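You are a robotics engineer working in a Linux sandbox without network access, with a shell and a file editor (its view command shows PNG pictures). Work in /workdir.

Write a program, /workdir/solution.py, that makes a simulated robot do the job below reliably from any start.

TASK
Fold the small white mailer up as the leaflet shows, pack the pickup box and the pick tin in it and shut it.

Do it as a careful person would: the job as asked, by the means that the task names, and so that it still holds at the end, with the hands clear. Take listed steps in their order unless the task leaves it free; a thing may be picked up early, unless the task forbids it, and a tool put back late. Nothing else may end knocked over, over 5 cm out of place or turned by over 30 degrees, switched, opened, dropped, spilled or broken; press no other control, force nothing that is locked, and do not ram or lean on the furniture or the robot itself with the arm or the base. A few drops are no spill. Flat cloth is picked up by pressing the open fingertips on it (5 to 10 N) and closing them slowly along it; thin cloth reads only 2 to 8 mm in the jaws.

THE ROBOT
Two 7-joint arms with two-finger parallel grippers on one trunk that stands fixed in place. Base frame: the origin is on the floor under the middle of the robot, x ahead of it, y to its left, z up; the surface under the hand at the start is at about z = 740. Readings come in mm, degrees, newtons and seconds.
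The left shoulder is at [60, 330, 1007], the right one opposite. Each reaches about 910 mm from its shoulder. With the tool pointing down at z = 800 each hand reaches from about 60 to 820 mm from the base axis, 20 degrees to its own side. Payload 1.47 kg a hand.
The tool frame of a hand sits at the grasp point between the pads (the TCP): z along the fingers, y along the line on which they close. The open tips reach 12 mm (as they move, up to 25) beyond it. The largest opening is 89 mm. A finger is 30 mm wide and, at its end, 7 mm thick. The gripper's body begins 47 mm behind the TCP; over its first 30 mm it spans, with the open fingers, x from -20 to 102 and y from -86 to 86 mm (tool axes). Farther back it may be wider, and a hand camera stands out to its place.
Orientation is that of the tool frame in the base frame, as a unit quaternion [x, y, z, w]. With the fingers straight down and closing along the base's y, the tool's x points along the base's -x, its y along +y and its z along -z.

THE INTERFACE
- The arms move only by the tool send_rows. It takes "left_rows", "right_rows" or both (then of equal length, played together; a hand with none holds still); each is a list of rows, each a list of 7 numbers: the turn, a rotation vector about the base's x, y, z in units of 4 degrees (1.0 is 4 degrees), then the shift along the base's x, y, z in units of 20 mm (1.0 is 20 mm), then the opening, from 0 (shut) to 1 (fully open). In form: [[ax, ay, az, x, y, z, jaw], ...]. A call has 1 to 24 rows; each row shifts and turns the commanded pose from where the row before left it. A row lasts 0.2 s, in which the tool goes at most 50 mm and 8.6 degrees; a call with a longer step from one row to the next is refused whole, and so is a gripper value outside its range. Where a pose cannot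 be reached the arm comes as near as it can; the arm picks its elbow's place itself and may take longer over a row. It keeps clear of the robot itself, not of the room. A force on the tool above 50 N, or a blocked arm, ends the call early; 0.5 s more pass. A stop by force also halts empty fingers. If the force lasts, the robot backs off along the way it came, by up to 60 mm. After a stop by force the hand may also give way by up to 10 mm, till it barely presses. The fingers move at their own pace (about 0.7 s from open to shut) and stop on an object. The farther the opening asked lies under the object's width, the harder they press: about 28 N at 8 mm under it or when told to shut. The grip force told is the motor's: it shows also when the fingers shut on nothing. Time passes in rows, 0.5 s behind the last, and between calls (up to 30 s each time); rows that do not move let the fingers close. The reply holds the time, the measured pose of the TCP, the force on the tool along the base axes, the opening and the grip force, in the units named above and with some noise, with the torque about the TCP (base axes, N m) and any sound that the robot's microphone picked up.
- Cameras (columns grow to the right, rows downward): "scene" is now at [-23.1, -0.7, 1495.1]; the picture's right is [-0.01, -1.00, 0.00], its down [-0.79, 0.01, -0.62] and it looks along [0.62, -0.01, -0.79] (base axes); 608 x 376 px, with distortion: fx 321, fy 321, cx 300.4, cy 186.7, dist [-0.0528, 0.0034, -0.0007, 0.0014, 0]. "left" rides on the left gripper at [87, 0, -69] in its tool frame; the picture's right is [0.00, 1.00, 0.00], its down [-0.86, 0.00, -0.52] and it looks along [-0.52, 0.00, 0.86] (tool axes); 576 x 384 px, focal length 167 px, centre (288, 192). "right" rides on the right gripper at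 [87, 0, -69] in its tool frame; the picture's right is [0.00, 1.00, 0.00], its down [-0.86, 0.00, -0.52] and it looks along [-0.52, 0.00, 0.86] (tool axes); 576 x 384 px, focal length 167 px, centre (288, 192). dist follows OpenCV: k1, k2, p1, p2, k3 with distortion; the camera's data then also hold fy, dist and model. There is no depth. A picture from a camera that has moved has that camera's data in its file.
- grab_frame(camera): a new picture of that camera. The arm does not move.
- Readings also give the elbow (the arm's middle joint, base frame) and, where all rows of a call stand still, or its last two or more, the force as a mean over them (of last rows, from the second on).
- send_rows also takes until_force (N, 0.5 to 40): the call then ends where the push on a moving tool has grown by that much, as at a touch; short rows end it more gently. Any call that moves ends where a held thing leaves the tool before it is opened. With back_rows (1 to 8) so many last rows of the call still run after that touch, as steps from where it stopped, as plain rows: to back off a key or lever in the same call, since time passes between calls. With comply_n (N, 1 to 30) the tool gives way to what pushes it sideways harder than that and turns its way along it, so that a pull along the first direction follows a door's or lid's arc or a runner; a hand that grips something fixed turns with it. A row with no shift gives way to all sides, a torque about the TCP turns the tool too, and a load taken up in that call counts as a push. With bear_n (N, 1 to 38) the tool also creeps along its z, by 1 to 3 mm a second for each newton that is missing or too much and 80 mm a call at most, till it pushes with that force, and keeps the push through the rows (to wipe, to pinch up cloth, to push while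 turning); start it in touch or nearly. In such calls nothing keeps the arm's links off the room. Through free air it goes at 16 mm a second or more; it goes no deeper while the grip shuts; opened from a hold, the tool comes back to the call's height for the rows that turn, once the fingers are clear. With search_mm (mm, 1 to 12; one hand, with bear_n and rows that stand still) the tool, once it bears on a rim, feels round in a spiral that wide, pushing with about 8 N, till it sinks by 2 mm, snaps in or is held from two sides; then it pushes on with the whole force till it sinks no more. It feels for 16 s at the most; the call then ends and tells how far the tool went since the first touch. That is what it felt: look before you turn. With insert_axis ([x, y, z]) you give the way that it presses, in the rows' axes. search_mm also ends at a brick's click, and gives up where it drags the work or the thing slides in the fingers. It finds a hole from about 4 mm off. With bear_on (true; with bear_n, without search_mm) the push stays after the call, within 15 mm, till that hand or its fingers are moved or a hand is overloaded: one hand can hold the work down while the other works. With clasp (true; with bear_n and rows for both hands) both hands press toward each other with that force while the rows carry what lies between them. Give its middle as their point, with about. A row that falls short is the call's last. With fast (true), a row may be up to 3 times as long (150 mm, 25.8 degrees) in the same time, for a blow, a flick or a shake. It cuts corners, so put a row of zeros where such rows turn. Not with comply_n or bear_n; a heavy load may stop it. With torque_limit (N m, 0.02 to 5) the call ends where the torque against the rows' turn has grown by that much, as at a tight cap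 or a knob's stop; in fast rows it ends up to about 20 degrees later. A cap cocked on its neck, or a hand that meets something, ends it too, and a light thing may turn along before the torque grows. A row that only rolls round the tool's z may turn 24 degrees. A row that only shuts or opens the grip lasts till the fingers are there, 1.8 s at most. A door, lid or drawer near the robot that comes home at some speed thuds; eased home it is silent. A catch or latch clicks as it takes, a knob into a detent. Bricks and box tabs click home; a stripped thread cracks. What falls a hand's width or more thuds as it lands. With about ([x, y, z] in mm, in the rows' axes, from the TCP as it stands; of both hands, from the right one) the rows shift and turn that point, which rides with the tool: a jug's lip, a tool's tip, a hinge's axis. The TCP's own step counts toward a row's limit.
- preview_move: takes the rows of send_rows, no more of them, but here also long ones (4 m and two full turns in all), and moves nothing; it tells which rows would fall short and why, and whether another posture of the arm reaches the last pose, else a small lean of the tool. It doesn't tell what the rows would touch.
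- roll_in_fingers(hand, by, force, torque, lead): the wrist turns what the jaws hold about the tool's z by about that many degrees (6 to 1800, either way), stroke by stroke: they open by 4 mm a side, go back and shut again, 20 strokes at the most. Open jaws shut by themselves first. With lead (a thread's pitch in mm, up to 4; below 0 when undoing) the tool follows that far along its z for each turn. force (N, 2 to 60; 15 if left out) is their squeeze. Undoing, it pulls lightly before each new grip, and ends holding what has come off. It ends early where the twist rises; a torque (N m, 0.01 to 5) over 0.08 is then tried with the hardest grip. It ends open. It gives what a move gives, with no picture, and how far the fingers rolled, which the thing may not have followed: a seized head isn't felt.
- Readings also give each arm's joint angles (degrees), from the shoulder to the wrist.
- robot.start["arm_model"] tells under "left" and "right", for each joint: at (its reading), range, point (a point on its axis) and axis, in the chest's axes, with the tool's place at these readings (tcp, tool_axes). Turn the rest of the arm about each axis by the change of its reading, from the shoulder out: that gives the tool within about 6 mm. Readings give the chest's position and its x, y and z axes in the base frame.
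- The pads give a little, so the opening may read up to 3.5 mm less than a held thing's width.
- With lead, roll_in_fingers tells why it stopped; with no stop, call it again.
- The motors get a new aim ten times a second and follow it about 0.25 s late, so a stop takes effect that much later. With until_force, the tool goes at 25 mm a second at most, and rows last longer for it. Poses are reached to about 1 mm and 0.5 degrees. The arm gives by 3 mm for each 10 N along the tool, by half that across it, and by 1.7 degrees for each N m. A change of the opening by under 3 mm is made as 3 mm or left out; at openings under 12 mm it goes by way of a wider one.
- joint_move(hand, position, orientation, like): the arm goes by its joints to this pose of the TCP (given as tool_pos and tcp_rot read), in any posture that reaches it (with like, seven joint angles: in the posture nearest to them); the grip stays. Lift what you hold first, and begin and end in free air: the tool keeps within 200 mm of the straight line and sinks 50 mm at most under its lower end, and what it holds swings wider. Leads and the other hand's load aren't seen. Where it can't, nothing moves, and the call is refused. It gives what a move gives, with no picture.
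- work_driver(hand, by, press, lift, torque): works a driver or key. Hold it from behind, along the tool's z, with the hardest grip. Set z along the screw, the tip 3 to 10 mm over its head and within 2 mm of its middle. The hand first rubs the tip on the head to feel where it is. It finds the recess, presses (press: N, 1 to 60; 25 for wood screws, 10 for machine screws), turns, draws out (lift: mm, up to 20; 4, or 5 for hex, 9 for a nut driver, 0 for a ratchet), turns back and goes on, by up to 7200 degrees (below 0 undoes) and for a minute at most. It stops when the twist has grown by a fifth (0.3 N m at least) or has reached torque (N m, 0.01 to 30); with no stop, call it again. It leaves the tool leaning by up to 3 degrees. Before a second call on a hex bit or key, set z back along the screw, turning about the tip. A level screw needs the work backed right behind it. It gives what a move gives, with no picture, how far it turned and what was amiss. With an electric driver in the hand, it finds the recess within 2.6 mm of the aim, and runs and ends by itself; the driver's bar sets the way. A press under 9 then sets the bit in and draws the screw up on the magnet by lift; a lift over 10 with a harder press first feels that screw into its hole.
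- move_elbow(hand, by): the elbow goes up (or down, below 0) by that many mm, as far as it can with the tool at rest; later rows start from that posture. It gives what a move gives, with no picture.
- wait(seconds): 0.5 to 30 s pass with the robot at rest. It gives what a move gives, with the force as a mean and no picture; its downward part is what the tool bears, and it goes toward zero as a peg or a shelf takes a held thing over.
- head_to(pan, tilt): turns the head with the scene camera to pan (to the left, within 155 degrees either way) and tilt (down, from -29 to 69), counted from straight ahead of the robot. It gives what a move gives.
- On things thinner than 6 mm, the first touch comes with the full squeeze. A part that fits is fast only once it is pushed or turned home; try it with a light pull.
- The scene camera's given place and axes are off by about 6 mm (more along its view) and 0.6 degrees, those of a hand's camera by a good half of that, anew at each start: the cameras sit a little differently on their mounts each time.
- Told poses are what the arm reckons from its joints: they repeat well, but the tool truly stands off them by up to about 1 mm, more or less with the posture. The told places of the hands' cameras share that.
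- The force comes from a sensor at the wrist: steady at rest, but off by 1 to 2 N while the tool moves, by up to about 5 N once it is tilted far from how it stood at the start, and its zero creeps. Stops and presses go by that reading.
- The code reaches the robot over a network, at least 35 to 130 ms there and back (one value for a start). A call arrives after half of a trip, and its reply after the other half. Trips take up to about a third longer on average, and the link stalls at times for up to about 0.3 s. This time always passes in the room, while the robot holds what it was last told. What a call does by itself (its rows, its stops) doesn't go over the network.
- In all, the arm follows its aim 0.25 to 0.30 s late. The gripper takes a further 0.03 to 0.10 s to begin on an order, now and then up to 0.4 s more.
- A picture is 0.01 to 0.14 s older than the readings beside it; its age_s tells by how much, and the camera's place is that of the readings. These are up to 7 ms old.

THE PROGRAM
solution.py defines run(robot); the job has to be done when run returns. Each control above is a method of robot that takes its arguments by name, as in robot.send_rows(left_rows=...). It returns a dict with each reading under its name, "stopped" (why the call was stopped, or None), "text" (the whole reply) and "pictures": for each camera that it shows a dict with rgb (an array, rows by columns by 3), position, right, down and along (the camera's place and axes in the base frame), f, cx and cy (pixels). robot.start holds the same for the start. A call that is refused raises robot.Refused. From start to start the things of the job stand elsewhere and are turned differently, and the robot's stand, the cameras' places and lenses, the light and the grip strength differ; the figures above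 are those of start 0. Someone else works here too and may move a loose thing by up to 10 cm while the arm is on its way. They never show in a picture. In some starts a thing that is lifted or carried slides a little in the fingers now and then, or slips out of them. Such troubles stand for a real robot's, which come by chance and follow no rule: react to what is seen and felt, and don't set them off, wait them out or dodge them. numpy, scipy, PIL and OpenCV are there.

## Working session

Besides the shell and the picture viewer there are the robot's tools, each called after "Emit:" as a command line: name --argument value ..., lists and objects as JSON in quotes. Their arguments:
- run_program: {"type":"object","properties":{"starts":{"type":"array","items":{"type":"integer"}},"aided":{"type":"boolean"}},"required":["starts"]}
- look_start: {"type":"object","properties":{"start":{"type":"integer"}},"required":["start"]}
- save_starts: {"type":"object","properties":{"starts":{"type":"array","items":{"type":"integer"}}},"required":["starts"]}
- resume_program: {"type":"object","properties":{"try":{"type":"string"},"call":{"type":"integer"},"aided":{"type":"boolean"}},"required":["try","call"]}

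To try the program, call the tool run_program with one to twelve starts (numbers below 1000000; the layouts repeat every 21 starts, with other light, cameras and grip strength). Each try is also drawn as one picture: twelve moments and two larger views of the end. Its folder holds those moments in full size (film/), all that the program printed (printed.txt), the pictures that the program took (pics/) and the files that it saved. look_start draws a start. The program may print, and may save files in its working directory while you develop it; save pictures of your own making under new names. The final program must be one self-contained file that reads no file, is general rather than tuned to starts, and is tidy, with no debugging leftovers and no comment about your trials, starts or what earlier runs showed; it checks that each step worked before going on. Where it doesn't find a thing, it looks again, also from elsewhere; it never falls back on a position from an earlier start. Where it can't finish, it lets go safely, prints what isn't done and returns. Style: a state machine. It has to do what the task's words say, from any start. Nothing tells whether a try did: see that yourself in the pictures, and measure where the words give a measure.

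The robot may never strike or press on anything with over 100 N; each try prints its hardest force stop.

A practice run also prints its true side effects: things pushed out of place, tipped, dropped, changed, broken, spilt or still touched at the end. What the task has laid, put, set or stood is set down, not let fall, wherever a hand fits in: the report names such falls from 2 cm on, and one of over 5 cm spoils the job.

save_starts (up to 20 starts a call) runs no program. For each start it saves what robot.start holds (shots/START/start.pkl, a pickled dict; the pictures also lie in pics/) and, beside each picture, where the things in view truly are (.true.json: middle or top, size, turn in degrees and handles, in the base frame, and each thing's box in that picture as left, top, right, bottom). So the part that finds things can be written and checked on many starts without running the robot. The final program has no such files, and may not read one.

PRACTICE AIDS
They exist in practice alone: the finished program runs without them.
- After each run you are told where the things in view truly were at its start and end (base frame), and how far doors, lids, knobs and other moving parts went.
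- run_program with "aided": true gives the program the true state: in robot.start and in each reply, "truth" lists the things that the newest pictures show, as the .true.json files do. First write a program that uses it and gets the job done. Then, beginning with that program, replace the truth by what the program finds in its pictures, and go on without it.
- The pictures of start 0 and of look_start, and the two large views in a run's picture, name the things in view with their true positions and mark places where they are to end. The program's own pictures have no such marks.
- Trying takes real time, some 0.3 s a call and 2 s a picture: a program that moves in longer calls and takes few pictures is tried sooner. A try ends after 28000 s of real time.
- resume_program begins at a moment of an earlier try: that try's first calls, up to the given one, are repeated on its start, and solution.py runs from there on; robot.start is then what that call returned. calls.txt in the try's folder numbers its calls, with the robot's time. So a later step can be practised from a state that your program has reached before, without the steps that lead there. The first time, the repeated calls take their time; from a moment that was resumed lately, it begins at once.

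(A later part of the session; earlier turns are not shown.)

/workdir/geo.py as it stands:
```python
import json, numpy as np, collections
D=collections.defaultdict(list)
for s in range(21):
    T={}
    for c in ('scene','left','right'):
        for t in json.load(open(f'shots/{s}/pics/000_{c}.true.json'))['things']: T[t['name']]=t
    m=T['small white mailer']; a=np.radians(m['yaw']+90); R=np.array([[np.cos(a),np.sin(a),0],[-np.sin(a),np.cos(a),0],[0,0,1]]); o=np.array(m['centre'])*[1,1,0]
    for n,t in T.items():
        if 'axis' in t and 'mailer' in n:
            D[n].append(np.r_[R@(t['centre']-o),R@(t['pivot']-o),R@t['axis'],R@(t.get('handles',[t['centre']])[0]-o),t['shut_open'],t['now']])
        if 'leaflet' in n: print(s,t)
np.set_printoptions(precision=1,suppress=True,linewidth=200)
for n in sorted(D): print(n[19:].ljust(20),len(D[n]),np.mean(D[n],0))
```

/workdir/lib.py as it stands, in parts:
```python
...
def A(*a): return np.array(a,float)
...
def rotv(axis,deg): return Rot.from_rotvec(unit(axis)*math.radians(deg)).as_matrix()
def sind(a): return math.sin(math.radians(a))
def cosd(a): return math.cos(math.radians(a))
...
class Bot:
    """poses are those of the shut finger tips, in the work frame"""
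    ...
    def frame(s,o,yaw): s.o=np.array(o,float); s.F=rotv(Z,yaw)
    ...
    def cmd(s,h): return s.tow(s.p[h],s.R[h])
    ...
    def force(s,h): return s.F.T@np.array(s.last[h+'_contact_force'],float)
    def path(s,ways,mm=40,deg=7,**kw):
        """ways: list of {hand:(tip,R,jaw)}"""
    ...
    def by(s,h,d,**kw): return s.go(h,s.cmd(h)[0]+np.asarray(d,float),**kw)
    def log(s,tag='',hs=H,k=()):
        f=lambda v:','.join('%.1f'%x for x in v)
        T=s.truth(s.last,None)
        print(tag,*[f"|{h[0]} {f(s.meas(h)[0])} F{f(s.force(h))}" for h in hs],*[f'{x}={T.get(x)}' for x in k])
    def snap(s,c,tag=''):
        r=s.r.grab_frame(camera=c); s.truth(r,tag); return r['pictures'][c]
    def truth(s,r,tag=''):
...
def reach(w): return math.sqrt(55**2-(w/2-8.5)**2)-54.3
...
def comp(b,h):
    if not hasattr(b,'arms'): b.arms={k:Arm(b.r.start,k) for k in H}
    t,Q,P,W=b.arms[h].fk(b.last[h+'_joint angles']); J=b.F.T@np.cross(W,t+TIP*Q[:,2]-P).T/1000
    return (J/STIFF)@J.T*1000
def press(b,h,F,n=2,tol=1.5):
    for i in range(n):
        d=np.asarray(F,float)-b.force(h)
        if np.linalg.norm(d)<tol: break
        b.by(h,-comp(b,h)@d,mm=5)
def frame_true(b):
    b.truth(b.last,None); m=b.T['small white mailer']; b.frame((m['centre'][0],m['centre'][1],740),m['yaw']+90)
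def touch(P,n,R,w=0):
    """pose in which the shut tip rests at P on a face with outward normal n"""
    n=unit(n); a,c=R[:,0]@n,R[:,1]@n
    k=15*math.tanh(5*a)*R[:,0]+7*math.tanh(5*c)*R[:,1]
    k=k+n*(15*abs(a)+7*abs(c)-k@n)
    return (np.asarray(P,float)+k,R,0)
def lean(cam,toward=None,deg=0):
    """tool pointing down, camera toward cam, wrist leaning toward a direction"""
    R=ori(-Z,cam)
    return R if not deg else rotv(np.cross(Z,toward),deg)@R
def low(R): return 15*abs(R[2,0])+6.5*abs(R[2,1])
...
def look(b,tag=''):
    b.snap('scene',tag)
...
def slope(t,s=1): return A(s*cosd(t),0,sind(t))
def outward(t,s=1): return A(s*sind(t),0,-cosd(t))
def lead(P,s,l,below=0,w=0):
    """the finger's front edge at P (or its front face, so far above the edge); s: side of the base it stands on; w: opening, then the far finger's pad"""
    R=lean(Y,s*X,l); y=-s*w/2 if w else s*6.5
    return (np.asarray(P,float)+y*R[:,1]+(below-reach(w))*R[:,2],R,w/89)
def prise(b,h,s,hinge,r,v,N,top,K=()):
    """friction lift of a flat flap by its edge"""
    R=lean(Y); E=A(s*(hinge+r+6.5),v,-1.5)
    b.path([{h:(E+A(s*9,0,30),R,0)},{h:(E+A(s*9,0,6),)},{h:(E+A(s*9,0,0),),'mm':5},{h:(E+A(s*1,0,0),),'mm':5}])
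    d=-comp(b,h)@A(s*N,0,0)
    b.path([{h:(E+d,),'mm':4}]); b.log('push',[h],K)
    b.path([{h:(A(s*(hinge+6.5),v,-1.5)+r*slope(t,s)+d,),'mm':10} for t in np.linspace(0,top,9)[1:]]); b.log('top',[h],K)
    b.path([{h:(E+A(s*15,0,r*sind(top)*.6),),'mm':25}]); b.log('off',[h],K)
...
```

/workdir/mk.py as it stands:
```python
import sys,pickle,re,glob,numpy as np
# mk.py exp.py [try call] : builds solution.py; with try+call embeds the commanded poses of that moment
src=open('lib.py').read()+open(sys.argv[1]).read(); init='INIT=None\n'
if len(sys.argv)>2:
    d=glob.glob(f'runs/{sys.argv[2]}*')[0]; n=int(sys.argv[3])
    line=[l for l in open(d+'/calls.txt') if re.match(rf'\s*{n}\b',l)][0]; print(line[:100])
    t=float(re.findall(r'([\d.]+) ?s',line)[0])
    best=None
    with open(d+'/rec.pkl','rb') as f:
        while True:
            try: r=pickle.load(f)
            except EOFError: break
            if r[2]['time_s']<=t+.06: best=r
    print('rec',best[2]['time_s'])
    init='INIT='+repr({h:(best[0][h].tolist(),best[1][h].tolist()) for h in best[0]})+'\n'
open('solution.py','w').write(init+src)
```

```bash
cd /workdir && python3 geo.py | tail -20
cat > chk.py <<'E'
# hand vs mailer clearance model (dev)
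INIT=None
exec(open('lib.py').read())
def panels(a):
    """name -> 3D polygon (mid plane)"""
    g=lambda k:a.get(k,0); out={}
    def hinge(T,p,ax,deg):
        R=rotv(ax,deg); p=A(*p,0); return (T[0]@R,T[0]@(p-R@p)+T[1])
    def put(n,T,P): out[n]=(T,np.array(P,float))
    B=(np.eye(3),A(0,0,1.5)); put('base',B,[(-54,-88),(54,-88),(54,88),(-54,88)])
    F=hinge(B,(-54,0),Y,g('fw')); put('fw',F,[(-54,-85),(-112.4,-85),(-112.4,85),(-54,85)])
    K=hinge(B,(54,0),-Y,g('bw')); put('bw',K,[(54,-85),(113.2,-85),(113.2,85),(54,85)])
    L=hinge(K,(113.2,0),-Y,g('l')); put('l',L,[(113.2,-77.2),(218,-77.2),(218,77.2),(113.2,77.2)])
    U=hinge(L,(218,0),-Y,g('tuck')); put('tuck',U,[(218,-72),(255,-72),(270,-55),(270,55),(255,72),(218,72)])
    for c,s in (('l',1),('r',-1)):
        m=lambda P,t=1:[(t*u,s*v) for u,v in P]
        E=[(56.5,85),(110,85),(110,108),(96,133),(56.5,133)]
        put(c+'fe',hinge(F,(0,s*85),s*X,g(c+'fe')),m(E,-1)); put(c+'be',hinge(K,(0,s*85),s*X,g(c+'be')),m(E))
        put(c+'lw',hinge(L,(0,s*77.2),s*X,g(c+'lw')),m([(113,77.2),(120,92),(130,106),(145,118),(160,126),(195,127),(211,77.2)]))
        O=hinge(B,(0,s*88.2),s*X,g(c+'ow')); put(c+'ow',O,m([(-56,88.2),(56,88.2),(56,147.2),(-56,147.2)]))
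        W=hinge(O,(0,s*147.2),s*X,g(c+'wt')); put(c+'wt',W,m([(-54,147.2),(54,147.2),(54,154.1),(-54,154.1)]))
        put(c+'iw',hinge(W,(0,s*154.1),s*X,g(c+'iw')),m([(-52,154.1),(52,154.1),(48,209.4),(-48,209.4)]))
    return out
def points(a,step=3):
    out={}
    for n,(T,P) in panels(a).items():
        lo,hi=P.min(0),P.max(0); G=np.stack(np.meshgrid(np.arange(lo[0],hi[0],step),np.arange(lo[1],hi[1],step)),-1).reshape(-1,2)
        G=G[[cv2.pointPolygonTest(P.astype('f4'),(float(x),float(y)),False)>=0 for x,y in G]]
        E=np.vstack([np.linspace(P[i-1],P[i],int(np.linalg.norm(P[i]-P[i-1])/1.5)+2) for i in range(len(P))])
        Q=np.c_[np.vstack([G,E]),np.zeros(len(G)+len(E))]; out[n]=Q@T[0].T+T[1]
    return out
from scipy.spatial import ConvexHull
def frus(*lv): # levels (h,x0,x1,y0,y1)
    return ConvexHull([(x,y,-h) for h,x0,x1,y0,y1 in lv for x in(x0,x1) for y in(y0,y1)]).equations
from functools import lru_cache
@lru_cache(None)
def parts(w):
    r=-reach(w) if w else 0; c=w/2; P={}
    for s in (1,-1):
        P[f'tip{s}']=frus((r,-15,15,s*c,s*(c+6.5)),(r+10,-15,15,s*c,s*(c+6.5)))
        P[f'fin{s}']=frus((r+10,-15,15,s*c,s*(c+12.5)),(r+40,-15,15,s*c,s*(c+12.5)))
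        P[f'flare{s}']=frus((r+40,-15,15,s*c,s*(c+12.5)),(r+60,-15,15,s*c,s*(c*.85+50)),(r+88,-15,15,s*c,s*(c*.85+50)))
    P['body']=frus((71,-25,25,-50,50),(100,-37,37,-50,50),(178,-37,37,-50,50))
    P['block']=frus((108,-57,-34,-17,17),(143,-57,-34,-17,17))
    P['cam']=frus((95,75,108,-14,14),(125,75,108,-14,14)); P['bracket']=frus((115,30,90,-14,14),(150,30,60,-14,14))
    P['flange']=frus((178,-38,38,-38,38),(300,-45,45,-45,45))
    return P
def clear(pts,tip,R,j=0,lim=2):
    w=round(j*89); res=[]
    for n,Q in pts.items():
        q=(Q-tip)@R; best=min(((q@e[:,:3].T+e[:,3]).max(1).min()-1.5,k) for k,e in parts(w).items())
        if best[0]<lim: res.append(f'{n}:{best[1]}:{best[0]:.0f}')
    return ' '.join(res)
def floor(tip,R,j=0):
    from scipy.spatial import HalfspaceIntersection
    w=round(j*89); r=-reach(w) if w else 0;c=w/2
    V={'cam':[(x,y,-h) for x in(75,108) for y in(-14,14) for h in(95,125)],'block':[(-57,y,-108) for y in(-17,17)],'flare':[(x,s*(c*.85+50),-r-60) for x in(-15,15) for s in(1,-1)],'tip':[(x,s*(c+6.5),-r) for x in(-15,15) for s in(1,-1)]}
    return {k:round(float((np.array(v)@R.T+tip)[:,2].min())) for k,v in V.items()}
E
cat > t.py <<'E'
exec(open('chk.py').read())
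def earpose(t,e,s,R,r=36,z=28):
    d=A(-e*sind(t),s*cosd(t),0); n=A(e*cosd(t),s*sind(t),0)
    return touch(A(e*56,s*85,z)+r*d+1.5*n,n,R)
for bw,l in ((80,-25),(88,0)):
  print(bw,l)
  for t,tw,lam in ((-50,0,35),(-20,0,35),(0,0,35),(30,10,35),(60,30,33),(90,60,30),(120,85,28),(150,90,28),(172,90,28)):
    s=-1;R=lean(s*Y,A(-sind(tw),s*cosd(tw),0),lam)
    p=earpose(t,1,s,R)
    print(t,p[0],clear(points(dict(fw=84,bw=bw,l=l,rbe=t,rfe=-33,lbe=-33,lfe=-33)),p[0],R,lim=5),floor(p[0],R))
E
python3 t.py
```

```text
13 {'name': 'mailer leaflet', 'centre': [791.0, 475.0, 873.0], 'size': [420.0, 193.0, 265.0], 'yaw': -88.0, 'tilt': 0, 'foot_top_z': [740.0, 1005.0], 'box': [399, 221, 576, 355]}
back wall            17 [ 83.8  -0.1 741.   54.1  -0.1 741.    0.   -1.    0.   83.8  -0.1 741.   90.    0.    0. ]
front wall           21 [-83.2   0.2 741.  -54.    0.1 741.   -0.    1.    0.  -83.2   0.2 741.   90.    0.    0. ]
left back ear        14 [ 82.1 108.6 741.   84.3  84.8 741.    1.    0.    0.   78.2 126.9 741.   90.    0.    0. ]
left front ear       20 [-82.  108.8 741.  -84.1  85.  741.    1.    0.    0.  -78.2 127.  741.   90.    0.    0. ]
left inner wall      17 [  0.1 183.4 741.    0.1 154.1 741.    1.   -0.    0.    0.2 204.4 741.   90.    0.    0. ]
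left lid wing        4 [165.8  98.7 741.  163.4  77.2 741.    1.    0.    0.  176.2 119.  741.   90.    0.    0. ]
left outer wall      18 [ -0.1 118.  741.    0.   88.3 741.    1.    0.    0.   -0.1 118.  741.   90.    0.    0. ]
left wall top        18 [  0.1 150.9 741.    0.2 147.3 741.    1.    0.    0.    0.1 150.9 741.   90.    0.    0. ]
lid                  4 [165.7   0.  741.  113.2   0.3 741.    0.   -1.    0.  165.7   0.  741.   90.    0.    0. ]
right back ear       16 [  82.1 -108.6  741.    84.3  -85.   741.    -1.     0.     0.    78.1 -126.9  741.    90.     0.     0. ]
right front ear      21 [ -82.2 -108.6  741.   -84.2  -84.8  741.    -1.    -0.     0.   -78.2 -126.8  741.    90.     0.     0. ]
right inner wall     18 [  -0.2 -183.   741.    -0.2 -154.   741.    -1.     0.     0.    -0.1 -204.3  741.    90.     0.     0. ]
right lid wing       7 [ 166.1  -98.5  741.   163.8  -77.1  741.    -1.     0.     0.   177.1 -119.   741.    90.     0.     0. ]
right outer wall     20 [   0.1 -117.9  741.    -0.1  -88.3  741.    -1.    -0.     0.     0.1 -117.9  741.    90.     0.     0. ]
right wall top       19 [  -0.  -150.8  741.    -0.1 -147.1  741.    -1.     0.     0.    -0.  -150.8  741.    90.     0.     0. ]
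tuck flap            3 [243.8   0.7 741.  217.9   0.8 741.    0.   -1.    0.  261.9   0.8 741.   90.    0.    0. ]
80 -25
-50 [ 91.6 -94.7  36.6] rbe:fin1:-7 rlw:body:-12 {'cam': 52, 'block': 158, 'flare': 77, 'tip': 28}
-20 [  77.2 -107.3   35.6] rbe:fin1:-7 rlw:body:-0 {'cam': 51, 'block': 157, 'flare': 76, 'tip': 27}
0 [  64.5 -121.    28. ] rbe:fin1:-6 {'cam': 44, 'block': 149, 'flare': 69, 'tip': 19}
30 [  46.9 -129.3   20.4] rbe:fin1:-5 {'cam': 36, 'block': 139, 'flare': 56, 'tip': 11}
60 [  33.3 -118.    22.8] rbe:fin1:-2 {'cam': 48, 'block': 136, 'flare': 52, 'tip': 14}
90 [  22.6 -101.4   25.1] rbe:tip1:-0 {'cam': 74, 'block': 126, 'flare': 52, 'tip': 19}
120 [ 18.2 -83.3  24.2] fw:flare1:1 rfe:flare1:2 rbe:tip-1:1 {'cam': 97, 'block': 114, 'flare': 53, 'tip': 21}
150 [ 30.4 -69.4  24.7] rbe:tip-1:2 {'cam': 102, 'block': 112, 'flare': 54, 'tip': 22}
172 [ 42.5 -58.7  24.7] rbe:tip-1:2 {'cam': 102, 'block': 112, 'flare': 54, 'tip': 22}
88 0
-50 [ 91.6 -94.7  36.6] rbe:fin1:-7 rlw:body:-11 {'cam': 52, 'block': 158, 'flare': 77, 'tip': 28}
-20 [  77.2 -107.3   35.6] rbe:fin1:-7 rlw:body:-0 {'cam': 51, 'block': 157, 'flare': 76, 'tip': 27}
0 [  64.5 -121.    28. ] rbe:fin1:-5 {'cam': 44, 'block': 149, 'flare': 69, 'tip': 19}
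30 [  46.9 -129.3   20.4] rbe:fin1:-2 {'cam': 36, 'block': 139, 'flare': 56, 'tip': 11}
60 [  33.3 -118.    22.8] rbe:fin1:-0 {'cam': 48, 'block': 136, 'flare': 52, 'tip': 14}
90 [  22.6 -101.4   25.1] rbe:tip1:-0 {'cam': 74, 'block': 126, 'flare': 52, 'tip': 19}
120 [ 18.2 -83.3  24.2] fw:flare1:1 rfe:flare1:2 rbe:tip-1:-0 {'cam': 97, 'block': 114, 'flare': 53, 'tip': 21}
150 [ 30.4 -69.4  24.7] rbe:fin-1:-0 {'cam': 102, 'block': 112, 'flare': 54, 'tip': 22}
172 [ 42.5 -58.7  24.7] bw:fin-1:3 l:flare-1:-2 rbe:fin-1:-1 rlw:body:2 {'cam': 102, 'block': 112, 'flare': 54, 'tip': 22}
```

```bash
cd /workdir && cat >> lib.py <<'E'
def hold(b,h,u,v,R,N,z=3,side=(0,0),via=()):
    P=A(u,v,z+low(R))
    b.path([*[{h:w} for w in via],{h:(P+A(0,0,20),R,0)},{h:(P+A(0,0,8),)}]); F0=b.force(h)
    b.path([{h:(P+A(0,0,2),)},{h:(P-comp(b,h)@A(*side,N),),'mm':8}])
    press(b,h,F0+A(*side,N),n=2,tol=4)
def front_wall(b):
    K=('fw','rfe'); h='left'
    b.path([{'right':((20,28,260),lean(Y),0),h:((-135,28,50),lean(Y),0)}])
    hold(b,'right',20,28,lean(Y),25); b.log('hold')
    prise(b,h,-1,54,58.4,28,12,48,K)
    b.path([{h:((-140,-50,30),lean(Y,-X,45))},{h:lead((-128,-50,8),-1,45)}]); b.log('',[h],K+('M',))
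    O=A(-54,-50,1.5)
    for ws in (((10,50,45),(25,50,45),(40,50,45)),((60,50,42),(80,50,42),(100,50,42)),((120,51,40),(140,52,33)),((155,52,28),),((170,52,25),),((182,52,25),)):
        b.path([{h:lead(O+r*slope(t,-1)+1.5*outward(t,-1),-1,l),'mm':12} for t,r,l in ws]); b.log(f'f{ws[-1][0]}',H,K)
    b.path([{h:lead(O+50*slope(t,-1)+4*outward(t,-1),-1,l),'mm':20} for t,l in ((150,30),(120,40),(90,42))]+[{h:lead((-100,-50,45),-1,42)}]); b.log('rest',[h],K+('M',))
def carry(b,x,y,yaw,v=45):
    h='left'
    b.path([{'right':((10,28,60),),h:((-100,-50,90),lean(Y),.45)},{'right':((10,28,260),)},{'right':((220,0,260),),h:((-57,v,90),)},{h:((-57,v,20),)},{h:(None,None,0)}])
    b.log('pinched',[h],('fw','M')); print(b.last['left_width'])
    o0=b.o.copy(); a0=math.degrees(math.atan2(b.F[1,0],b.F[0,0])); P,R=b.cmd(h); ws=[]
    for t in np.linspace(0,1,12)[1:]:
        Q=rotv(Z,(yaw-a0)*t); d=b.F.T@(A(x,y,740)-o0)*t
        ws.append({h:(d+Q@P,Q@R)})
    b.path(ws); b.frame((x,y,740),yaw); b.log('carried',[h],('fw','bw','l','M'))
E
cat > e1.py <<'E'
def run(robot):
    b=Bot(robot); b.truth(b.last); b.frame((453,34,740),-64)
    front_wall(b)
    carry(b,480,-10,0)
    look(b)
E
python3 mk.py e1.py 025 29
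```

```text
29 61.1 s grab_frame

rec 61.0
```

Emit:
resume_program --try "025_start16" --call 29 --aided true

```text
start 16: the program ran to its end; ended at 76 s after 9 calls; force stops 1, the hardest at 50 N; side effects: pk box is still touched; picture: runs/026_start16/film.png
truly, at the start (base frame, mm): small white mailer middle [471.0, -55.0, 741.0], turned -97.0 degrees; pickup box middle [539.0, 278.0, 749.0], turned -98.0 degrees; small white mailer inside top [475.0, -56.0, 743.0], turned -97.0 degrees; pick tin middle [532.0, -305.0, 748.0], turned 9.0 degrees; small white mailer left inner wall middle [494.0, 127.0, 741.0], turned to 0.0 degrees (shut 90.0, open 0.0); small white mailer left wall top middle [490.0, 95.0, 741.0], turned to 0.0 degrees (shut 90.0, open 0.0); small white mailer left front ear middle [403.0, 63.0, 741.0], turned to -0.0 degrees (shut 90.0, open 0.0); small white mailer left outer wall middle [486.0, 62.0, 741.0], turned to -0.0 degrees (shut 90.0, open 0.0); small white mailer right inner wall middle [449.0, -237.0, 741.0], turned to 0.0 degrees (shut 90.0, open 0.0); small white mailer right wall top middle [453.0, -205.0, 741.0], turned to 0.0 degrees (shut 90.0, open 0.0); small white mailer right outer wall middle [457.0, -172.0, 741.0], turned to -0.0 degrees (shut 90.0, open 0.0); small white mailer right front ear middle [376.0, -153.0, 741.0], turned to -0.0 degrees (shut 90.0, open 0.0); small white mailer left back ear middle [566.0, 43.0, 741.0], turned to 0.0 degrees (shut 90.0, open 0.0); small white mailer right back ear middle [539.0, -173.0, 741.0], turned to 0.0 degrees (shut 90.0, open 0.0); small white mailer front wall middle [389.0, -45.0, 741.0], turned to 0.0 degrees (shut 90.0, open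 0.0); small white mailer left lid wing middle [648.0, 22.0, 741.0], turned to 0.0 degrees (shut 90.0, open 0.0)
truly, at the end (base frame, mm): small white mailer middle [453.0, 31.0, 741.0], turned -154.0 degrees; pickup box middle [539.0, 278.0, 749.0], turned -98.0 degrees; small white mailer inside top [455.0, 28.0, 743.0], turned -154.0 degrees; pick tin middle [532.0, -305.0, 748.0], turned 9.0 degrees; small white mailer back wall middle [479.0, -22.0, 771.0], turned to 79.2 degrees (shut 90.0, open 0.0); small white mailer front wall middle [417.0, 106.0, 741.0], turned to 0.0 degrees (shut 90.0, open 0.0); small white mailer right front ear middle [319.0, 58.0, 742.0], turned to 0.2 degrees (shut 90.0, open 0.0); small white mailer left back ear middle [579.0, 12.0, 767.0], turned to -33.4 degrees (shut 90.0, open 0.0); small white mailer left outer wall middle [559.0, 83.0, 742.0], turned to 0.1 degrees (shut 90.0, open 0.0); small white mailer lid middle [496.0, -56.0, 841.0], turned to -27.3 degrees (shut 90.0, open 0.0); small white mailer left wall top middle [589.0, 97.0, 742.0], turned to 0.0 degrees (shut 90.0, open 0.0); small white mailer left front ear middle [515.0, 153.0, 742.0], turned to 0.1 degrees (shut 90.0, open 0.0); small white mailer left lid wing middle [584.0, -14.0, 841.0], turned to 0.0 degrees (shut 90.0, open 0.0); small white mailer right back ear middle [390.0, -79.0, 767.0], turned to -33.4 degrees (shut 90.0, open 0.0); small white mailer right outer wall middle [347.0, -20.0, 742.0], turned to 0.1 degrees (shut 90.0, open 0.0); small white mailer left inner wall middle [618.0, 111.0, 742.0], turned to -0.0 degrees (shut 90.0, open 0.0)
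truly, parts that move: small white mailer left inner wall turns from 90 (shut) to 0 (open) degrees: 0 at the start, 0 to 0 on the way, -0 at the end; small white mailer left wall top turns from 90 (shut) to 0 (open) degrees: 0 at the start, 0 to 0.1 on the way, 0 at the end; small white mailer left front ear turns from 90 (shut) to 0 (open) degrees: -0 at the start, -0 to 0.1 on the way, 0.1 at the end; small white mailer left outer wall turns from 90 (shut) to 0 (open) degrees: -0 at the start, -0 to 0.7 on the way, 0.1 at the end; small white mailer right inner wall turns from 90 (shut) to 0 (open) degrees: 0 at the start, 0 to 0 on the way, 0 at the end; small white mailer right wall top turns from 90 (shut) to 0 (open) degrees: 0 at the start, 0 to 0.1 on the way, 0.1 at the end; small white mailer right outer wall turns from 90 (shut) to 0 (open) degrees: -0 at the start, -0 to 0.5 on the way, 0.1 at the end; small white mailer right front ear turns from 90 (shut) to 0 (open) degrees: -0 at the start, -0 to 0.2 on the way, 0.2 at the end
   T  M=453,34,742/-64/0 bw=79.8 fw=1.1 l=-24.7 rbe=-36.0 tuck=-0.8
hold |l -135.1,27.8,49.8 F-0.1,-0.2,0.1 |r 19.0,26.2,3.3 F-1.2,1.6,23.6
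push |l -116.8,27.9,0.3 F-8.7,0.8,2.2 fw=1.0 rfe=0.2
top |l -91.7,27.2,44.8 F0.4,-0.1,0.0 fw=0.0 rfe=0.2
off |l -134.2,28.3,24.2 F-0.2,-0.0,0.0 fw=0.0 rfe=0.2
   >> stopped in row 8 (left hand): the force on the tool passed its limit at 50 N (the readings are from after the stop); the commanded pose is now the measured one
FORCE |l -133.3,-50.0,3.6 F-2.5,-0.9,-0.6 |r 19.6,25.4,3.6 F0.5,-0.7,2.9
```

```bash
cd /workdir && python3 - <<'E'
s=open('lib.py').read()
s+='''
def prise(b,h,s,hinge,r,v,N,top,K=(),ax=X,cam=Y):
    """friction lift of a flat flap by its edge"""
    R=lean(cam); o=s*ax; E=o*(hinge+r+6.5)+np.cross(Z,ax)*v-1.5*Z
    b.path([{h:(E+9*o+30*Z,R,0)},{h:(E+9*o+8*Z,)}]); F0=b.force(h)
    b.path([{h:(E+9*o,),'mm':4},{h:(E+o,),'mm':4},{h:(E+comp(b,h)@(-N*o),),'mm':4}])
    for i in range(2):
        d=N-(b.force(h)-F0)@o
        if abs(d)<1.5: break
        b.by(h,comp(b,h)@(-d*o),mm=4)
    b.log('push',[h],K); P=b.cmd(h)[0]
    arc=lambda t:P+r*(o*(cosd(t)-1)+Z*sind(t))
    t1=math.degrees(16/r)
    b.path([{h:(arc(t),),'mm':3} for t in np.linspace(0,t1,4)[1:]]); b.log('lift',[h],K)
    b.path([{h:(arc(t),),'mm':10} for t in np.linspace(t1,top,6)[1:]]); b.log('top',[h],K)
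    b.path([{h:(E+15*o+Z*r*sind(top)*.6,),'mm':25}]); b.log('off',[h],K)
'''
s=s.replace("prise(b,h,-1,54,58.4,28,12,48,K)","prise(b,h,-1,54,58.4,28,15,48,K)")
s=s.replace("{h:lead((-128,-50,8),-1,45)}]); b.log('',[h],K+('M',))","{h:lead((-122,-50,13),-1,45),'mm':10}]); b.log('',[h],K+('M',))")
s=s.replace("(((10,50,45),(25,50,45),(40,50,45))","(((14,50,45),(25,50,45),(40,50,45))")
open('lib.py','w').write(s)
E
python3 mk.py e1.py 025 29
```

```text
29 61.1 s grab_frame

rec 61.0
```

Emit:
resume_program --try "025_start16" --call 29 --aided true

```text
start 16: the program ran to its end; ended at 88 s after 19 calls; force stops 1, the hardest at 55 N; side effects: pk box is still touched; pk box front is still touched; picture: runs/027_start16/film.png
truly, at the start (base frame, mm): small white mailer middle [471.0, -55.0, 741.0], turned -97.0 degrees; pickup box middle [539.0, 278.0, 749.0], turned -98.0 degrees; small white mailer inside top [475.0, -56.0, 743.0], turned -97.0 degrees; pick tin middle [532.0, -305.0, 748.0], turned 9.0 degrees; small white mailer left inner wall middle [494.0, 127.0, 741.0], turned to 0.0 degrees (shut 90.0, open 0.0); small white mailer left wall top middle [490.0, 95.0, 741.0], turned to 0.0 degrees (shut 90.0, open 0.0); small white mailer left front ear middle [403.0, 63.0, 741.0], turned to -0.0 degrees (shut 90.0, open 0.0); small white mailer left outer wall middle [486.0, 62.0, 741.0], turned to -0.0 degrees (shut 90.0, open 0.0); small white mailer right inner wall middle [449.0, -237.0, 741.0], turned to 0.0 degrees (shut 90.0, open 0.0); small white mailer right wall top middle [453.0, -205.0, 741.0], turned to 0.0 degrees (shut 90.0, open 0.0); small white mailer right outer wall middle [457.0, -172.0, 741.0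], turned to -0.0 degrees (shut 90.0, open 0.0); small white mailer right front ear middle [376.0, -153.0, 741.0], turned to -0.0 degrees (shut 90.0, open 0.0); small white mailer left back ear middle [566.0, 43.0, 741.0], turned to 0.0 degrees (shut 90.0, open 0.0); small white mailer right back ear middle [539.0, -173.0, 741.0], turned to 0.0 degrees (shut 90.0, open 0.0); small white mailer front wall middle [389.0, -45.0, 741.0], turned to 0.0 degrees (shut 90.0, open 0.0); small white mailer left lid wing middle [648.0, 22.0, 741.0], turned to 0.0 degrees (shut 90.0, open 0.0)
truly, at the end (base frame, mm): small white mailer middle [455.0, 28.0, 742.0], turned -154.0 degrees; pickup box middle [539.0, 278.0, 749.0], turned -98.0 degrees; small white mailer inside top [457.0, 25.0, 743.0], turned -154.0 degrees; pick tin middle [532.0, -305.0, 748.0], turned 9.0 degrees; small white mailer right front ear middle [357.0, 20.0, 773.0], turned to -73.5 degrees (shut 90.0, open 0.0); small white mailer back wall middle [482.0, -25.0, 771.0], turned to 78.6 degrees (shut 90.0, open 0.0); small white mailer front wall middle [443.0, 52.0, 752.0], turned to 158.9 degrees (shut 90.0, open 0.0); small white mailer right outer wall middle [349.0, -24.0, 742.0], turned to 0.6 degrees (shut 90.0, open 0.0); small white mailer left front ear middle [522.0, 101.0, 773.0], turned to -73.5 degrees (shut 90.0, open 0.0); small white mailer left back ear middle [581.0, 10.0, 767.0], turned to -31.4 degrees (shut 90.0, open 0.0); small white mailer left outer wall middle [561.0, 80.0, 742.0], turned to 0.1 degrees (shut 90.0, open 0.0); small white mailer right wall top middle [320.0, -38.0, 742.0], turned to 0.0 degrees (shut 90.0, open 0.0); small white mailer lid middle [499.0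, -60.0, 840.0], turned to -27.4 degrees (shut 90.0, open 0.0); small white mailer right back ear middle [392.0, -82.0, 767.0], turned to -31.2 degrees (shut 90.0, open 0.0); small white mailer left lid wing middle [587.0, -17.0, 841.0], turned to 0.0 degrees (shut 90.0, open 0.0); small white mailer right inner wall middle [291.0, -52.0, 742.0], turned to 0.0 degrees (shut 90.0, open 0.0)
truly, parts that move: small white mailer left inner wall turns from 90 (shut) to 0 (open) degrees: 0 at the start, 0 to 0 on the way, -0 at the end; small white mailer left wall top turns from 90 (shut) to 0 (open) degrees: 0 at the start, 0 to 0 on the way, 0 at the end; small white mailer left front ear turns from 90 (shut) to 0 (open) degrees: -0 at the start, -75 to 0.1 on the way, -73.5 at the end; small white mailer left outer wall turns from 90 (shut) to 0 (open) degrees: -0 at the start, -0 to 0.1 on the way, 0.1 at the end; small white mailer right inner wall turns from 90 (shut) to 0 (open) degrees: 0 at the start, 0 to 0 on the way, 0 at the end; small white mailer right wall top turns from 90 (shut) to 0 (open) degrees: 0 at the start, 0 to 0.1 on the way, 0 at the end; small white mailer right outer wall turns from 90 (shut) to 0 (open) degrees: -0 at the start, -0 to 0.6 on the way, 0.6 at the end; small white mailer right front ear turns from 90 (shut) to 0 (open) degrees: -0 at the start, -75 to 0.2 on the way, -73.5 at the end
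   T  M=453,34,742/-64/0 bw=79.8 fw=1.1 l=-24.7 rbe=-36.0 tuck=-0.8
hold |l -135.0,27.8,49.8 F-0.0,-0.1,0.0 |r 19.9,25.9,3.3 F0.4,0.7,25.9
push |l -114.1,27.5,0.6 F-13.5,0.1,0.5 fw=1.3 rfe=0.2
lift |l -111.2,27.4,16.2 F-13.2,0.3,-0.4 fw=16.9 rfe=0.2
top |l -89.8,27.5,47.4 F-8.7,-1.9,5.8 fw=54.8 rfe=0.2
off |l -133.8,28.4,24.4 F-0.2,-0.4,-0.2 fw=23.6 rfe=0.2
 |l -126.8,-49.6,8.0 F-1.8,-1.0,-0.5 fw=23.6 rfe=0.2 M=454,30,741/-64/0
f40 |l -98.8,-49.9,27.4 F-4.2,-1.2,-1.3 |r 21.9,25.6,3.2 F3.2,-0.0,26.5 fw=36.6 rfe=0.2
f100 |l -51.9,-49.2,47.3 F-5.3,-0.9,0.8 |r 21.9,25.6,3.2 F3.2,0.2,26.5 fw=93.8 rfe=0.2
f140 |l -22.1,-49.3,32.8 F-5.7,-0.2,1.7 |r 21.9,25.6,3.2 F3.2,0.1,25.8 fw=135.2 rfe=-1.2
f155 |l -15.5,-49.0,26.3 F-11.9,-0.1,15.2 |r 21.9,25.6,3.2 F3.1,0.7,25.7 fw=146.4 rfe=-24.0
f170 |l -10.2,-49.4,16.8 F-11.4,-1.5,19.9 |r 21.9,25.6,3.2 F3.1,1.4,24.8 fw=160.7 rfe=-75.0
   >> stopped in row 1 (left hand): the force on the tool passed its limit at 55 N (the readings are from after the stop); the commanded pose is now the measured one
FORCE |l -9.1,-49.0,18.3 F-5.4,-1.0,8.0 |r 22.6,26.1,3.7 F-0.0,0.2,2.3
```

```bash
cd /workdir && tail -6 runs/027_start16/calls.txt && cat > e1.py <<'E'
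def run(robot):
    b=Bot(robot); b.truth(b.last); b.frame((453,34,740),-64); h='left'; K=('fw','rfe')
    O=A(-54,-50,1.5)
    W=lambda t,l,r=52:{h:lead(O+r*slope(t,-1)+1.5*outward(t,-1),-1,l),'mm':15}
    for top in (155,162,162,165):
        b.path([W(100,42),W(140,33),W(150,30),W(top,26)|{'mm':5}] if top>155 else [W(top,28)]); b.log(f'at{top}',[h],K)
        b.path([W(140,33),W(100,42),W(65,42)]); b.log(' rest',[h],K)
    b.path([{h:lead((-100,-50,45),-1,42)}])
    carry(b,480,-10,0)
    look(b)
E
python3 mk.py e1.py 027 46
```

```text
43 81.8 s send_rows
44 83.6 s send_rows
45 85.1 s send_rows
46 86.2 s send_rows
47 87.2 s send_rows
48 88.3 s send_rows
46 86.2 s send_rows

rec 86.2
```

Emit:
resume_program --try "027_start16" --call 46 --aided true

```text
start 16: the program ran to its end; ended at 113 s after 12 calls; force stops 0; side effects: pk box front is still touched; picture: runs/028_start16/film.png
truly, at the start (base frame, mm): small white mailer middle [471.0, -55.0, 741.0], turned -97.0 degrees; pickup box middle [539.0, 278.0, 749.0], turned -98.0 degrees; small white mailer inside top [475.0, -56.0, 743.0], turned -97.0 degrees; pick tin middle [532.0, -305.0, 748.0], turned 9.0 degrees; small white mailer left inner wall middle [494.0, 127.0, 741.0], turned to 0.0 degrees (shut 90.0, open 0.0); small white mailer left wall top middle [490.0, 95.0, 741.0], turned to 0.0 degrees (shut 90.0, open 0.0); small white mailer left front ear middle [403.0, 63.0, 741.0], turned to -0.0 degrees (shut 90.0, open 0.0); small white mailer left outer wall middle [486.0, 62.0, 741.0], turned to -0.0 degrees (shut 90.0, open 0.0); small white mailer right inner wall middle [449.0, -237.0, 741.0], turned to 0.0 degrees (shut 90.0, open 0.0); small white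 mailer right wall top middle [453.0, -205.0, 741.0], turned to 0.0 degrees (shut 90.0, open 0.0); small white mailer right outer wall middle [457.0, -172.0, 741.0], turned to -0.0 degrees (shut 90.0, open 0.0); small white mailer right front ear middle [376.0, -153.0, 741.0], turned to -0.0 degrees (shut 90.0, open 0.0); small white mailer left back ear middle [566.0, 43.0, 741.0], turned to 0.0 degrees (shut 90.0, open 0.0); small white mailer right back ear middle [539.0, -173.0, 741.0], turned to 0.0 degrees (shut 90.0, open 0.0); small white mailer front wall middle [389.0, -45.0, 741.0], turned to 0.0 degrees (shut 90.0, open 0.0); small white mailer left lid wing middle [648.0, 22.0, 741.0], turned to 0.0 degrees (shut 90.0, open 0.0)
truly, at the end (base frame, mm): small white mailer middle [479.0, -14.0, 742.0], turned -90.0 degrees; pickup box middle [539.0, 278.0, 749.0], turned -98.0 degrees; small white mailer inside top [483.0, -14.0, 743.0], turned -90.0 degrees; pick tin middle [532.0, -305.0, 748.0], turned 9.0 degrees; small white mailer front wall middle [425.0, -14.0, 772.0], turned to 89.7 degrees (shut 90.0, open 0.0); small white mailer left front ear middle [411.0, 90.0, 771.0], turned to -33.8 degrees (shut 90.0, open 0.0); small white mailer left outer wall middle [478.0, 104.0, 742.0], turned to 0.0 degrees (shut 90.0, open 0.0); small white mailer left wall top middle [478.0, 137.0, 742.0], turned to 0.0 degrees (shut 90.0, open 0.0); small white mailer back wall middle [539.0, -14.0, 771.0], turned to 78.1 degrees (shut 90.0, open 0.0); small white mailer left inner wall middle [478.0, 169.0, 742.0], turned to -0.0 degrees (shut 90.0, open 0.0); small white mailer right front ear middle [412.0, -119.0, 770.0], turned to -33.8 degrees (shut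 90.0, open 0.0); small white mailer lid middle [579.0, -14.0, 840.0], turned to -27.4 degrees (shut 90.0, open 0.0); small white mailer left lid wing middle [579.0, 85.0, 840.0], turned to 0.0 degrees (shut 90.0, open 0.0); small white mailer right outer wall middle [479.0, -132.0, 742.0], turned to 0.2 degrees (shut 90.0, open 0.0); small white mailer right lid wing middle [579.0, -113.0, 840.0], turned to 0.0 degrees (shut 90.0, open 0.0); small white mailer right back ear middle [550.0, -120.0, 767.0], turned to -28.2 degrees (shut 90.0, open 0.0)
truly, parts that move: small white mailer left inner wall turns from 90 (shut) to 0 (open) degrees: 0 at the start, 0 to 0 on the way, -0 at the end; small white mailer left wall top turns from 90 (shut) to 0 (open) degrees: 0 at the start, 0 to 0 on the way, 0 at the end; small white mailer left front ear turns from 90 (shut) to 0 (open) degrees: -0 at the start, -72.4 to 0.1 on the way, -33.8 at the end; small white mailer left outer wall turns from 90 (shut) to 0 (open) degrees: -0 at the start, -0 to 0.1 on the way, 0 at the end; small white mailer right inner wall turns from 90 (shut) to 0 (open) degrees: 0 at the start, 0 to 0 on the way, 0 at the end; small white mailer right wall top turns from 90 (shut) to 0 (open) degrees: 0 at the start, 0 to 0.1 on the way, 0 at the end; small white mailer right outer wall turns from 90 (shut) to 0 (open) degrees: -0 at the start, -0 to 0.2 on the way, 0.2 at the end; small white mailer right front ear turns from 90 (shut) to 0 (open) degrees: -0 at the start, -72.4 to 0.2 on the way, -33.8 at the end
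   T  M=454,30,741/-64/0 bw=78.8 fw=146.4 l=-27.5 lbe=-31.7 lfe=-24.0 rbe=-31.7 rfe=-24.0
at155 |l -14.9,-49.3,25.4 F-9.2,-0.4,11.3 fw=148.1 rfe=-31.4
 rest |l -82.7,-49.3,43.7 F-1.8,-1.0,-0.8 fw=77.8 rfe=-11.9
at162 |l -14.3,-49.8,21.3 F-12.8,-1.1,16.1 fw=152.7 rfe=-46.6
 rest |l -82.1,-49.2,43.5 F-1.9,-0.9,-0.7 fw=83.2 rfe=-27.8
at162 |l -12.8,-50.0,18.6 F-8.3,-2.6,9.1 fw=157.3 rfe=-64.6
 rest |l -82.0,-49.6,43.4 F-2.0,-0.8,-0.5 fw=86.2 rfe=-30.5
at165 |l -12.3,-49.6,17.1 F-10.6,-2.7,13.0 fw=159.6 rfe=-72.4
 rest |l -81.8,-49.5,43.9 F-1.7,-0.6,-0.5 fw=88.7 rfe=-33.8
pinched |l -56.8,45.8,19.0 F-0.3,-0.3,0.3 fw=90.1 M=449,35,742/-64/0
2.9
carried |l -55.5,45.2,19.5 F0.4,0.0,0.3 fw=89.7 bw=78.1 l=-27.4 M=479,-14,742/0/0
   T  M=479,-14,742/0/0 bw=78.1 fw=89.7 l=-27.4 lbe=-32.0 lfe=-33.8 rfe=-33.8
```

```bash
cd /workdir && cat >> lib.py <<'E'
def hands(s): return ('left','right') if s>0 else ('right','left')
def earpose(t,e,s,r=36,z=28):
    if e>0: tw,lam=np.interp(t,(0,30,60,90,120),(0,10,30,60,85)),np.interp(t,(30,120),(35,28))
    else: tw,lam=0,20
    R=lean(s*Y,A(-sind(tw),s*cosd(tw),0),lam)
    d=A(-e*sind(t),s*cosd(t),0); n=A(e*cosd(t),s*sind(t),0)
    return touch(A(e*56,s*85,z)+r*d+1.5*n,n,R)
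def steady(b,s,N=25):
    """the hand of side s bears on the base"""
    R=lean(s*Y,s*Y,20); hold(b,hands(s)[0],0,s*30,R,N,via=[((-10,s*60,110),R,0)])
def ears(b,s):
    h=hands(s)[0]; c=h[0]
    for e,k in ((1,c+'be'),(-1,c+'fe')):
        K=(k,'bw','fw','l'); R=earpose(0,e,s)[1]
        b.path([{h:((e*60,s*190,100),R,0)},{h:((e*108,s*185,45),)},{h:((e*108,s*124,30),)}]); b.log('at',[h],K)
        b.path([{h:earpose(t,e,s),'mm':15} for t in (0,30,60,90,120,150,175)]); b.log('over',[h],K)
        b.path([{h:earpose(t,e,s),'mm':20} for t in (150,120,90,65)]+[{h:((e*25,s*150,45),)},{h:((0,s*170,100),)}]); b.log('rest',[h],K+('M',))
def edge(w,z,s,l,side):
    """bottom edge of the finger (side -1 inner, +1 outer) at (w,z)"""
    R=lean(s*Y,s*Y,l); return (A(0,s*w,z)-side*15*R[:,0],R,0)
E
cat > t.py <<'E'
exec(open('chk.py').read())
def hh(p,q):
    from scipy.spatial import HalfspaceIntersection
    G=np.stack(np.meshgrid(np.arange(-60,112,4),np.arange(-88,89,4),-np.arange(0,300,4)),-1).reshape(-1,3)
    m=np.zeros(len(G),bool)
    for e in parts(round(p[2]*89)).values(): m|=(G@e[:,:3].T+e[:,3]).max(1)<1
    W=G[m]@p[1].T+p[0]; w=(W-q[0])@q[1]
    return min((round((w@e[:,:3].T+e[:,3]).max(1).min()),k) for k,e in parts(round(q[2]*89)).items())
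s=-1
R=lean(-s*Y,-s*Y,20); Hd=(A(0,-s*30,3+low(R)),R,0)
print('holder',clear(points(dict(fw=88,bw=90,l=-10,low=90,lwt=90,liw=90)),*Hd,lim=8))
for e in (1,-1):
  for t in (0,30,60,90,120,150,175):
    p=earpose(t,e,s); k='rbe' if e>0 else 'rfe'
    a=dict(fw=86,bw=80,l=-25,rbe=90,rfe=-33,lbe=-33,lfe=-33); a[k]=t
    print(e,t,p[0],clear(points(a),*p,lim=4),hh(p,Hd))
for w,z,l,sd in ((88,101,30,-1),(60,92,20,-1),(30,66,10,-1),(52,55,8,1),(56,38,5,1),(68,26,0,1),(82,20,0,1)):
    p=edge(w,z,s,l,sd); print(w,z,p[0],hh(p,Hd),clear(points(dict(fw=86,bw=85,l=-10)),*p,lim=8))
E
python3 t.py
```

```text
holder base:tip-1:-0 fw:flare-1:4 bw:flare1:2 l:flare1:3 llw:body:3 lwt:body:5 liw:body:5
1 0 [  64.5 -121.    28. ] rbe:fin1:-6 (113, 'block')
1 30 [  46.9 -129.3   20.4] rbe:fin1:-5 (120, 'block')
1 60 [  33.3 -118.    22.9] rbe:fin1:-2 (109, 'block')
1 90 [  22.7 -101.4   25.1] rbe:tip1:-0 (81, 'block')
1 120 [ 18.2 -83.3  24.2] fw:flare1:-1 rfe:flare1:0 rbe:tip-1:1 (37, 'block')
1 150 [ 30.6 -69.3  24.1] rbe:tip-1:2 (25, 'block')
1 175 [ 44.5 -54.8  24.5] rbe:tip-1:2 (13, 'block')
-1 0 [ -64.5 -121.    28. ] rfe:fin-1:-7 (106, 'block')
-1 30 [ -46.4 -130.8   23. ] rfe:fin-1:-2 (114, 'block')
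-1 60 [ -32.5 -118.4   22.9] rfe:tip-1:0 (107, 'block')
-1 90 [ -20.  -100.6   22.9] rfe:tip-1:-0 (94, 'block')
-1 120 [-17.1 -82.4  22.9] rfe:tip1:0 (80, 'block')
-1 150 [-29.6 -68.5  23. ] rfe:fin1:-2 (67, 'block')
-1 175 [-43.6 -54.8  26. ] fw:flare1:-1 rfe:fin1:-4 (55, 'block')
88 101 [   0.  -101.    93.5] (88, 'block') 
60 92 [  0.  -74.1  86.9] (61, 'block') 
30 66 [  0.  -44.8  63.4] (38, 'block') 
52 55 [  0.  -37.1  57.1] (24, 'block') 
56 38 [  0.  -41.1  39.3] (15, 'block') 
68 26 [  0. -53.  26.] (11, 'block') 
82 20 [  0. -67.  20.] (23, 'block') 
```

```bash
cd /workdir && cat >> lib.py <<'E'
def side(b,s):
    h=hands(s)[0]; c=h[0]; K=(c+'ow',c+'wt',c+'iw'); K2=K+('fw','bw')
    b.path([{h:((0,s*240,60),lean(s*Y),0)}])
    prise(b,h,s,88.2,121.2+8.5,0,7,25,K,ax=Y,cam=s*Y)
    E=lambda w,z,l,sd,mm=15:{h:edge(w,z,s,l,sd),'mm':mm}
    b.path([E(225,25,30,-1,25),E(215,18,30,-1,10)]); b.log('under',[h],K)
    arc=lambda t,r=100:E(88.2+r*cosd(t),1.5+r*sind(t),30,-1)
    b.path([E(195,18,30,-1),arc(15),arc(30)]); b.log('30',[h],K)
    b.path([arc(45),arc(60),arc(75)]); b.log('75',[h],K2)
    b.path([arc(90)]); b.log('90',H,K2); b.snap('scene',None)
    b.path([E(72,98,25,-1),E(58,90,20,-1)]); b.log('45',[h],K2)
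    b.path([E(42,80,15,-1),E(30,66,10,-1)]); b.log('flat',[h],K2)
    b.path([E(52,55,8,1),E(54,45,6,1),E(58,35,4,1)]); b.log('135',[h],K2)
    b.path([E(68,25,2,1,10),E(74,22,0,1,6)]); b.log('170',[h],K2)
    for w in (79,83,88):
        b.path([E(w,20,0,1,4)]); b.log(f'w{w}',[h],K2)
    b.path([E(60,25,0,1),E(50,60,8,1),E(60,110,15,1,25)]); b.log('free',[h],K2+('M',))
def lift(b,s):
    h=hands(s)[0]; b.path([{h:((0,s*45,60),)},{h:((0,s*90,130),)}])
E
cat > e1.py <<'E'
def run(robot):
    b=Bot(robot); frame_true(b)
    b.path([{'left':(None,None,.3)},{'left':((-55,45,100),)},{'right':((60,-200,200),lean(-Y)),'left':((-10,70,120),lean(Y,Y,20),0)}])
    steady(b,1); ears(b,-1); lift(b,1); look(b)
    steady(b,-1); ears(b,1); look(b)
    side(b,1); look(b)
E
tail -2 runs/028_start16/calls.txt; python3 mk.py e1.py 028 58
```

```text
57 112.8 s send_rows
58 112.8 s grab_frame
58 112.8 s grab_frame

rec 112.8
```

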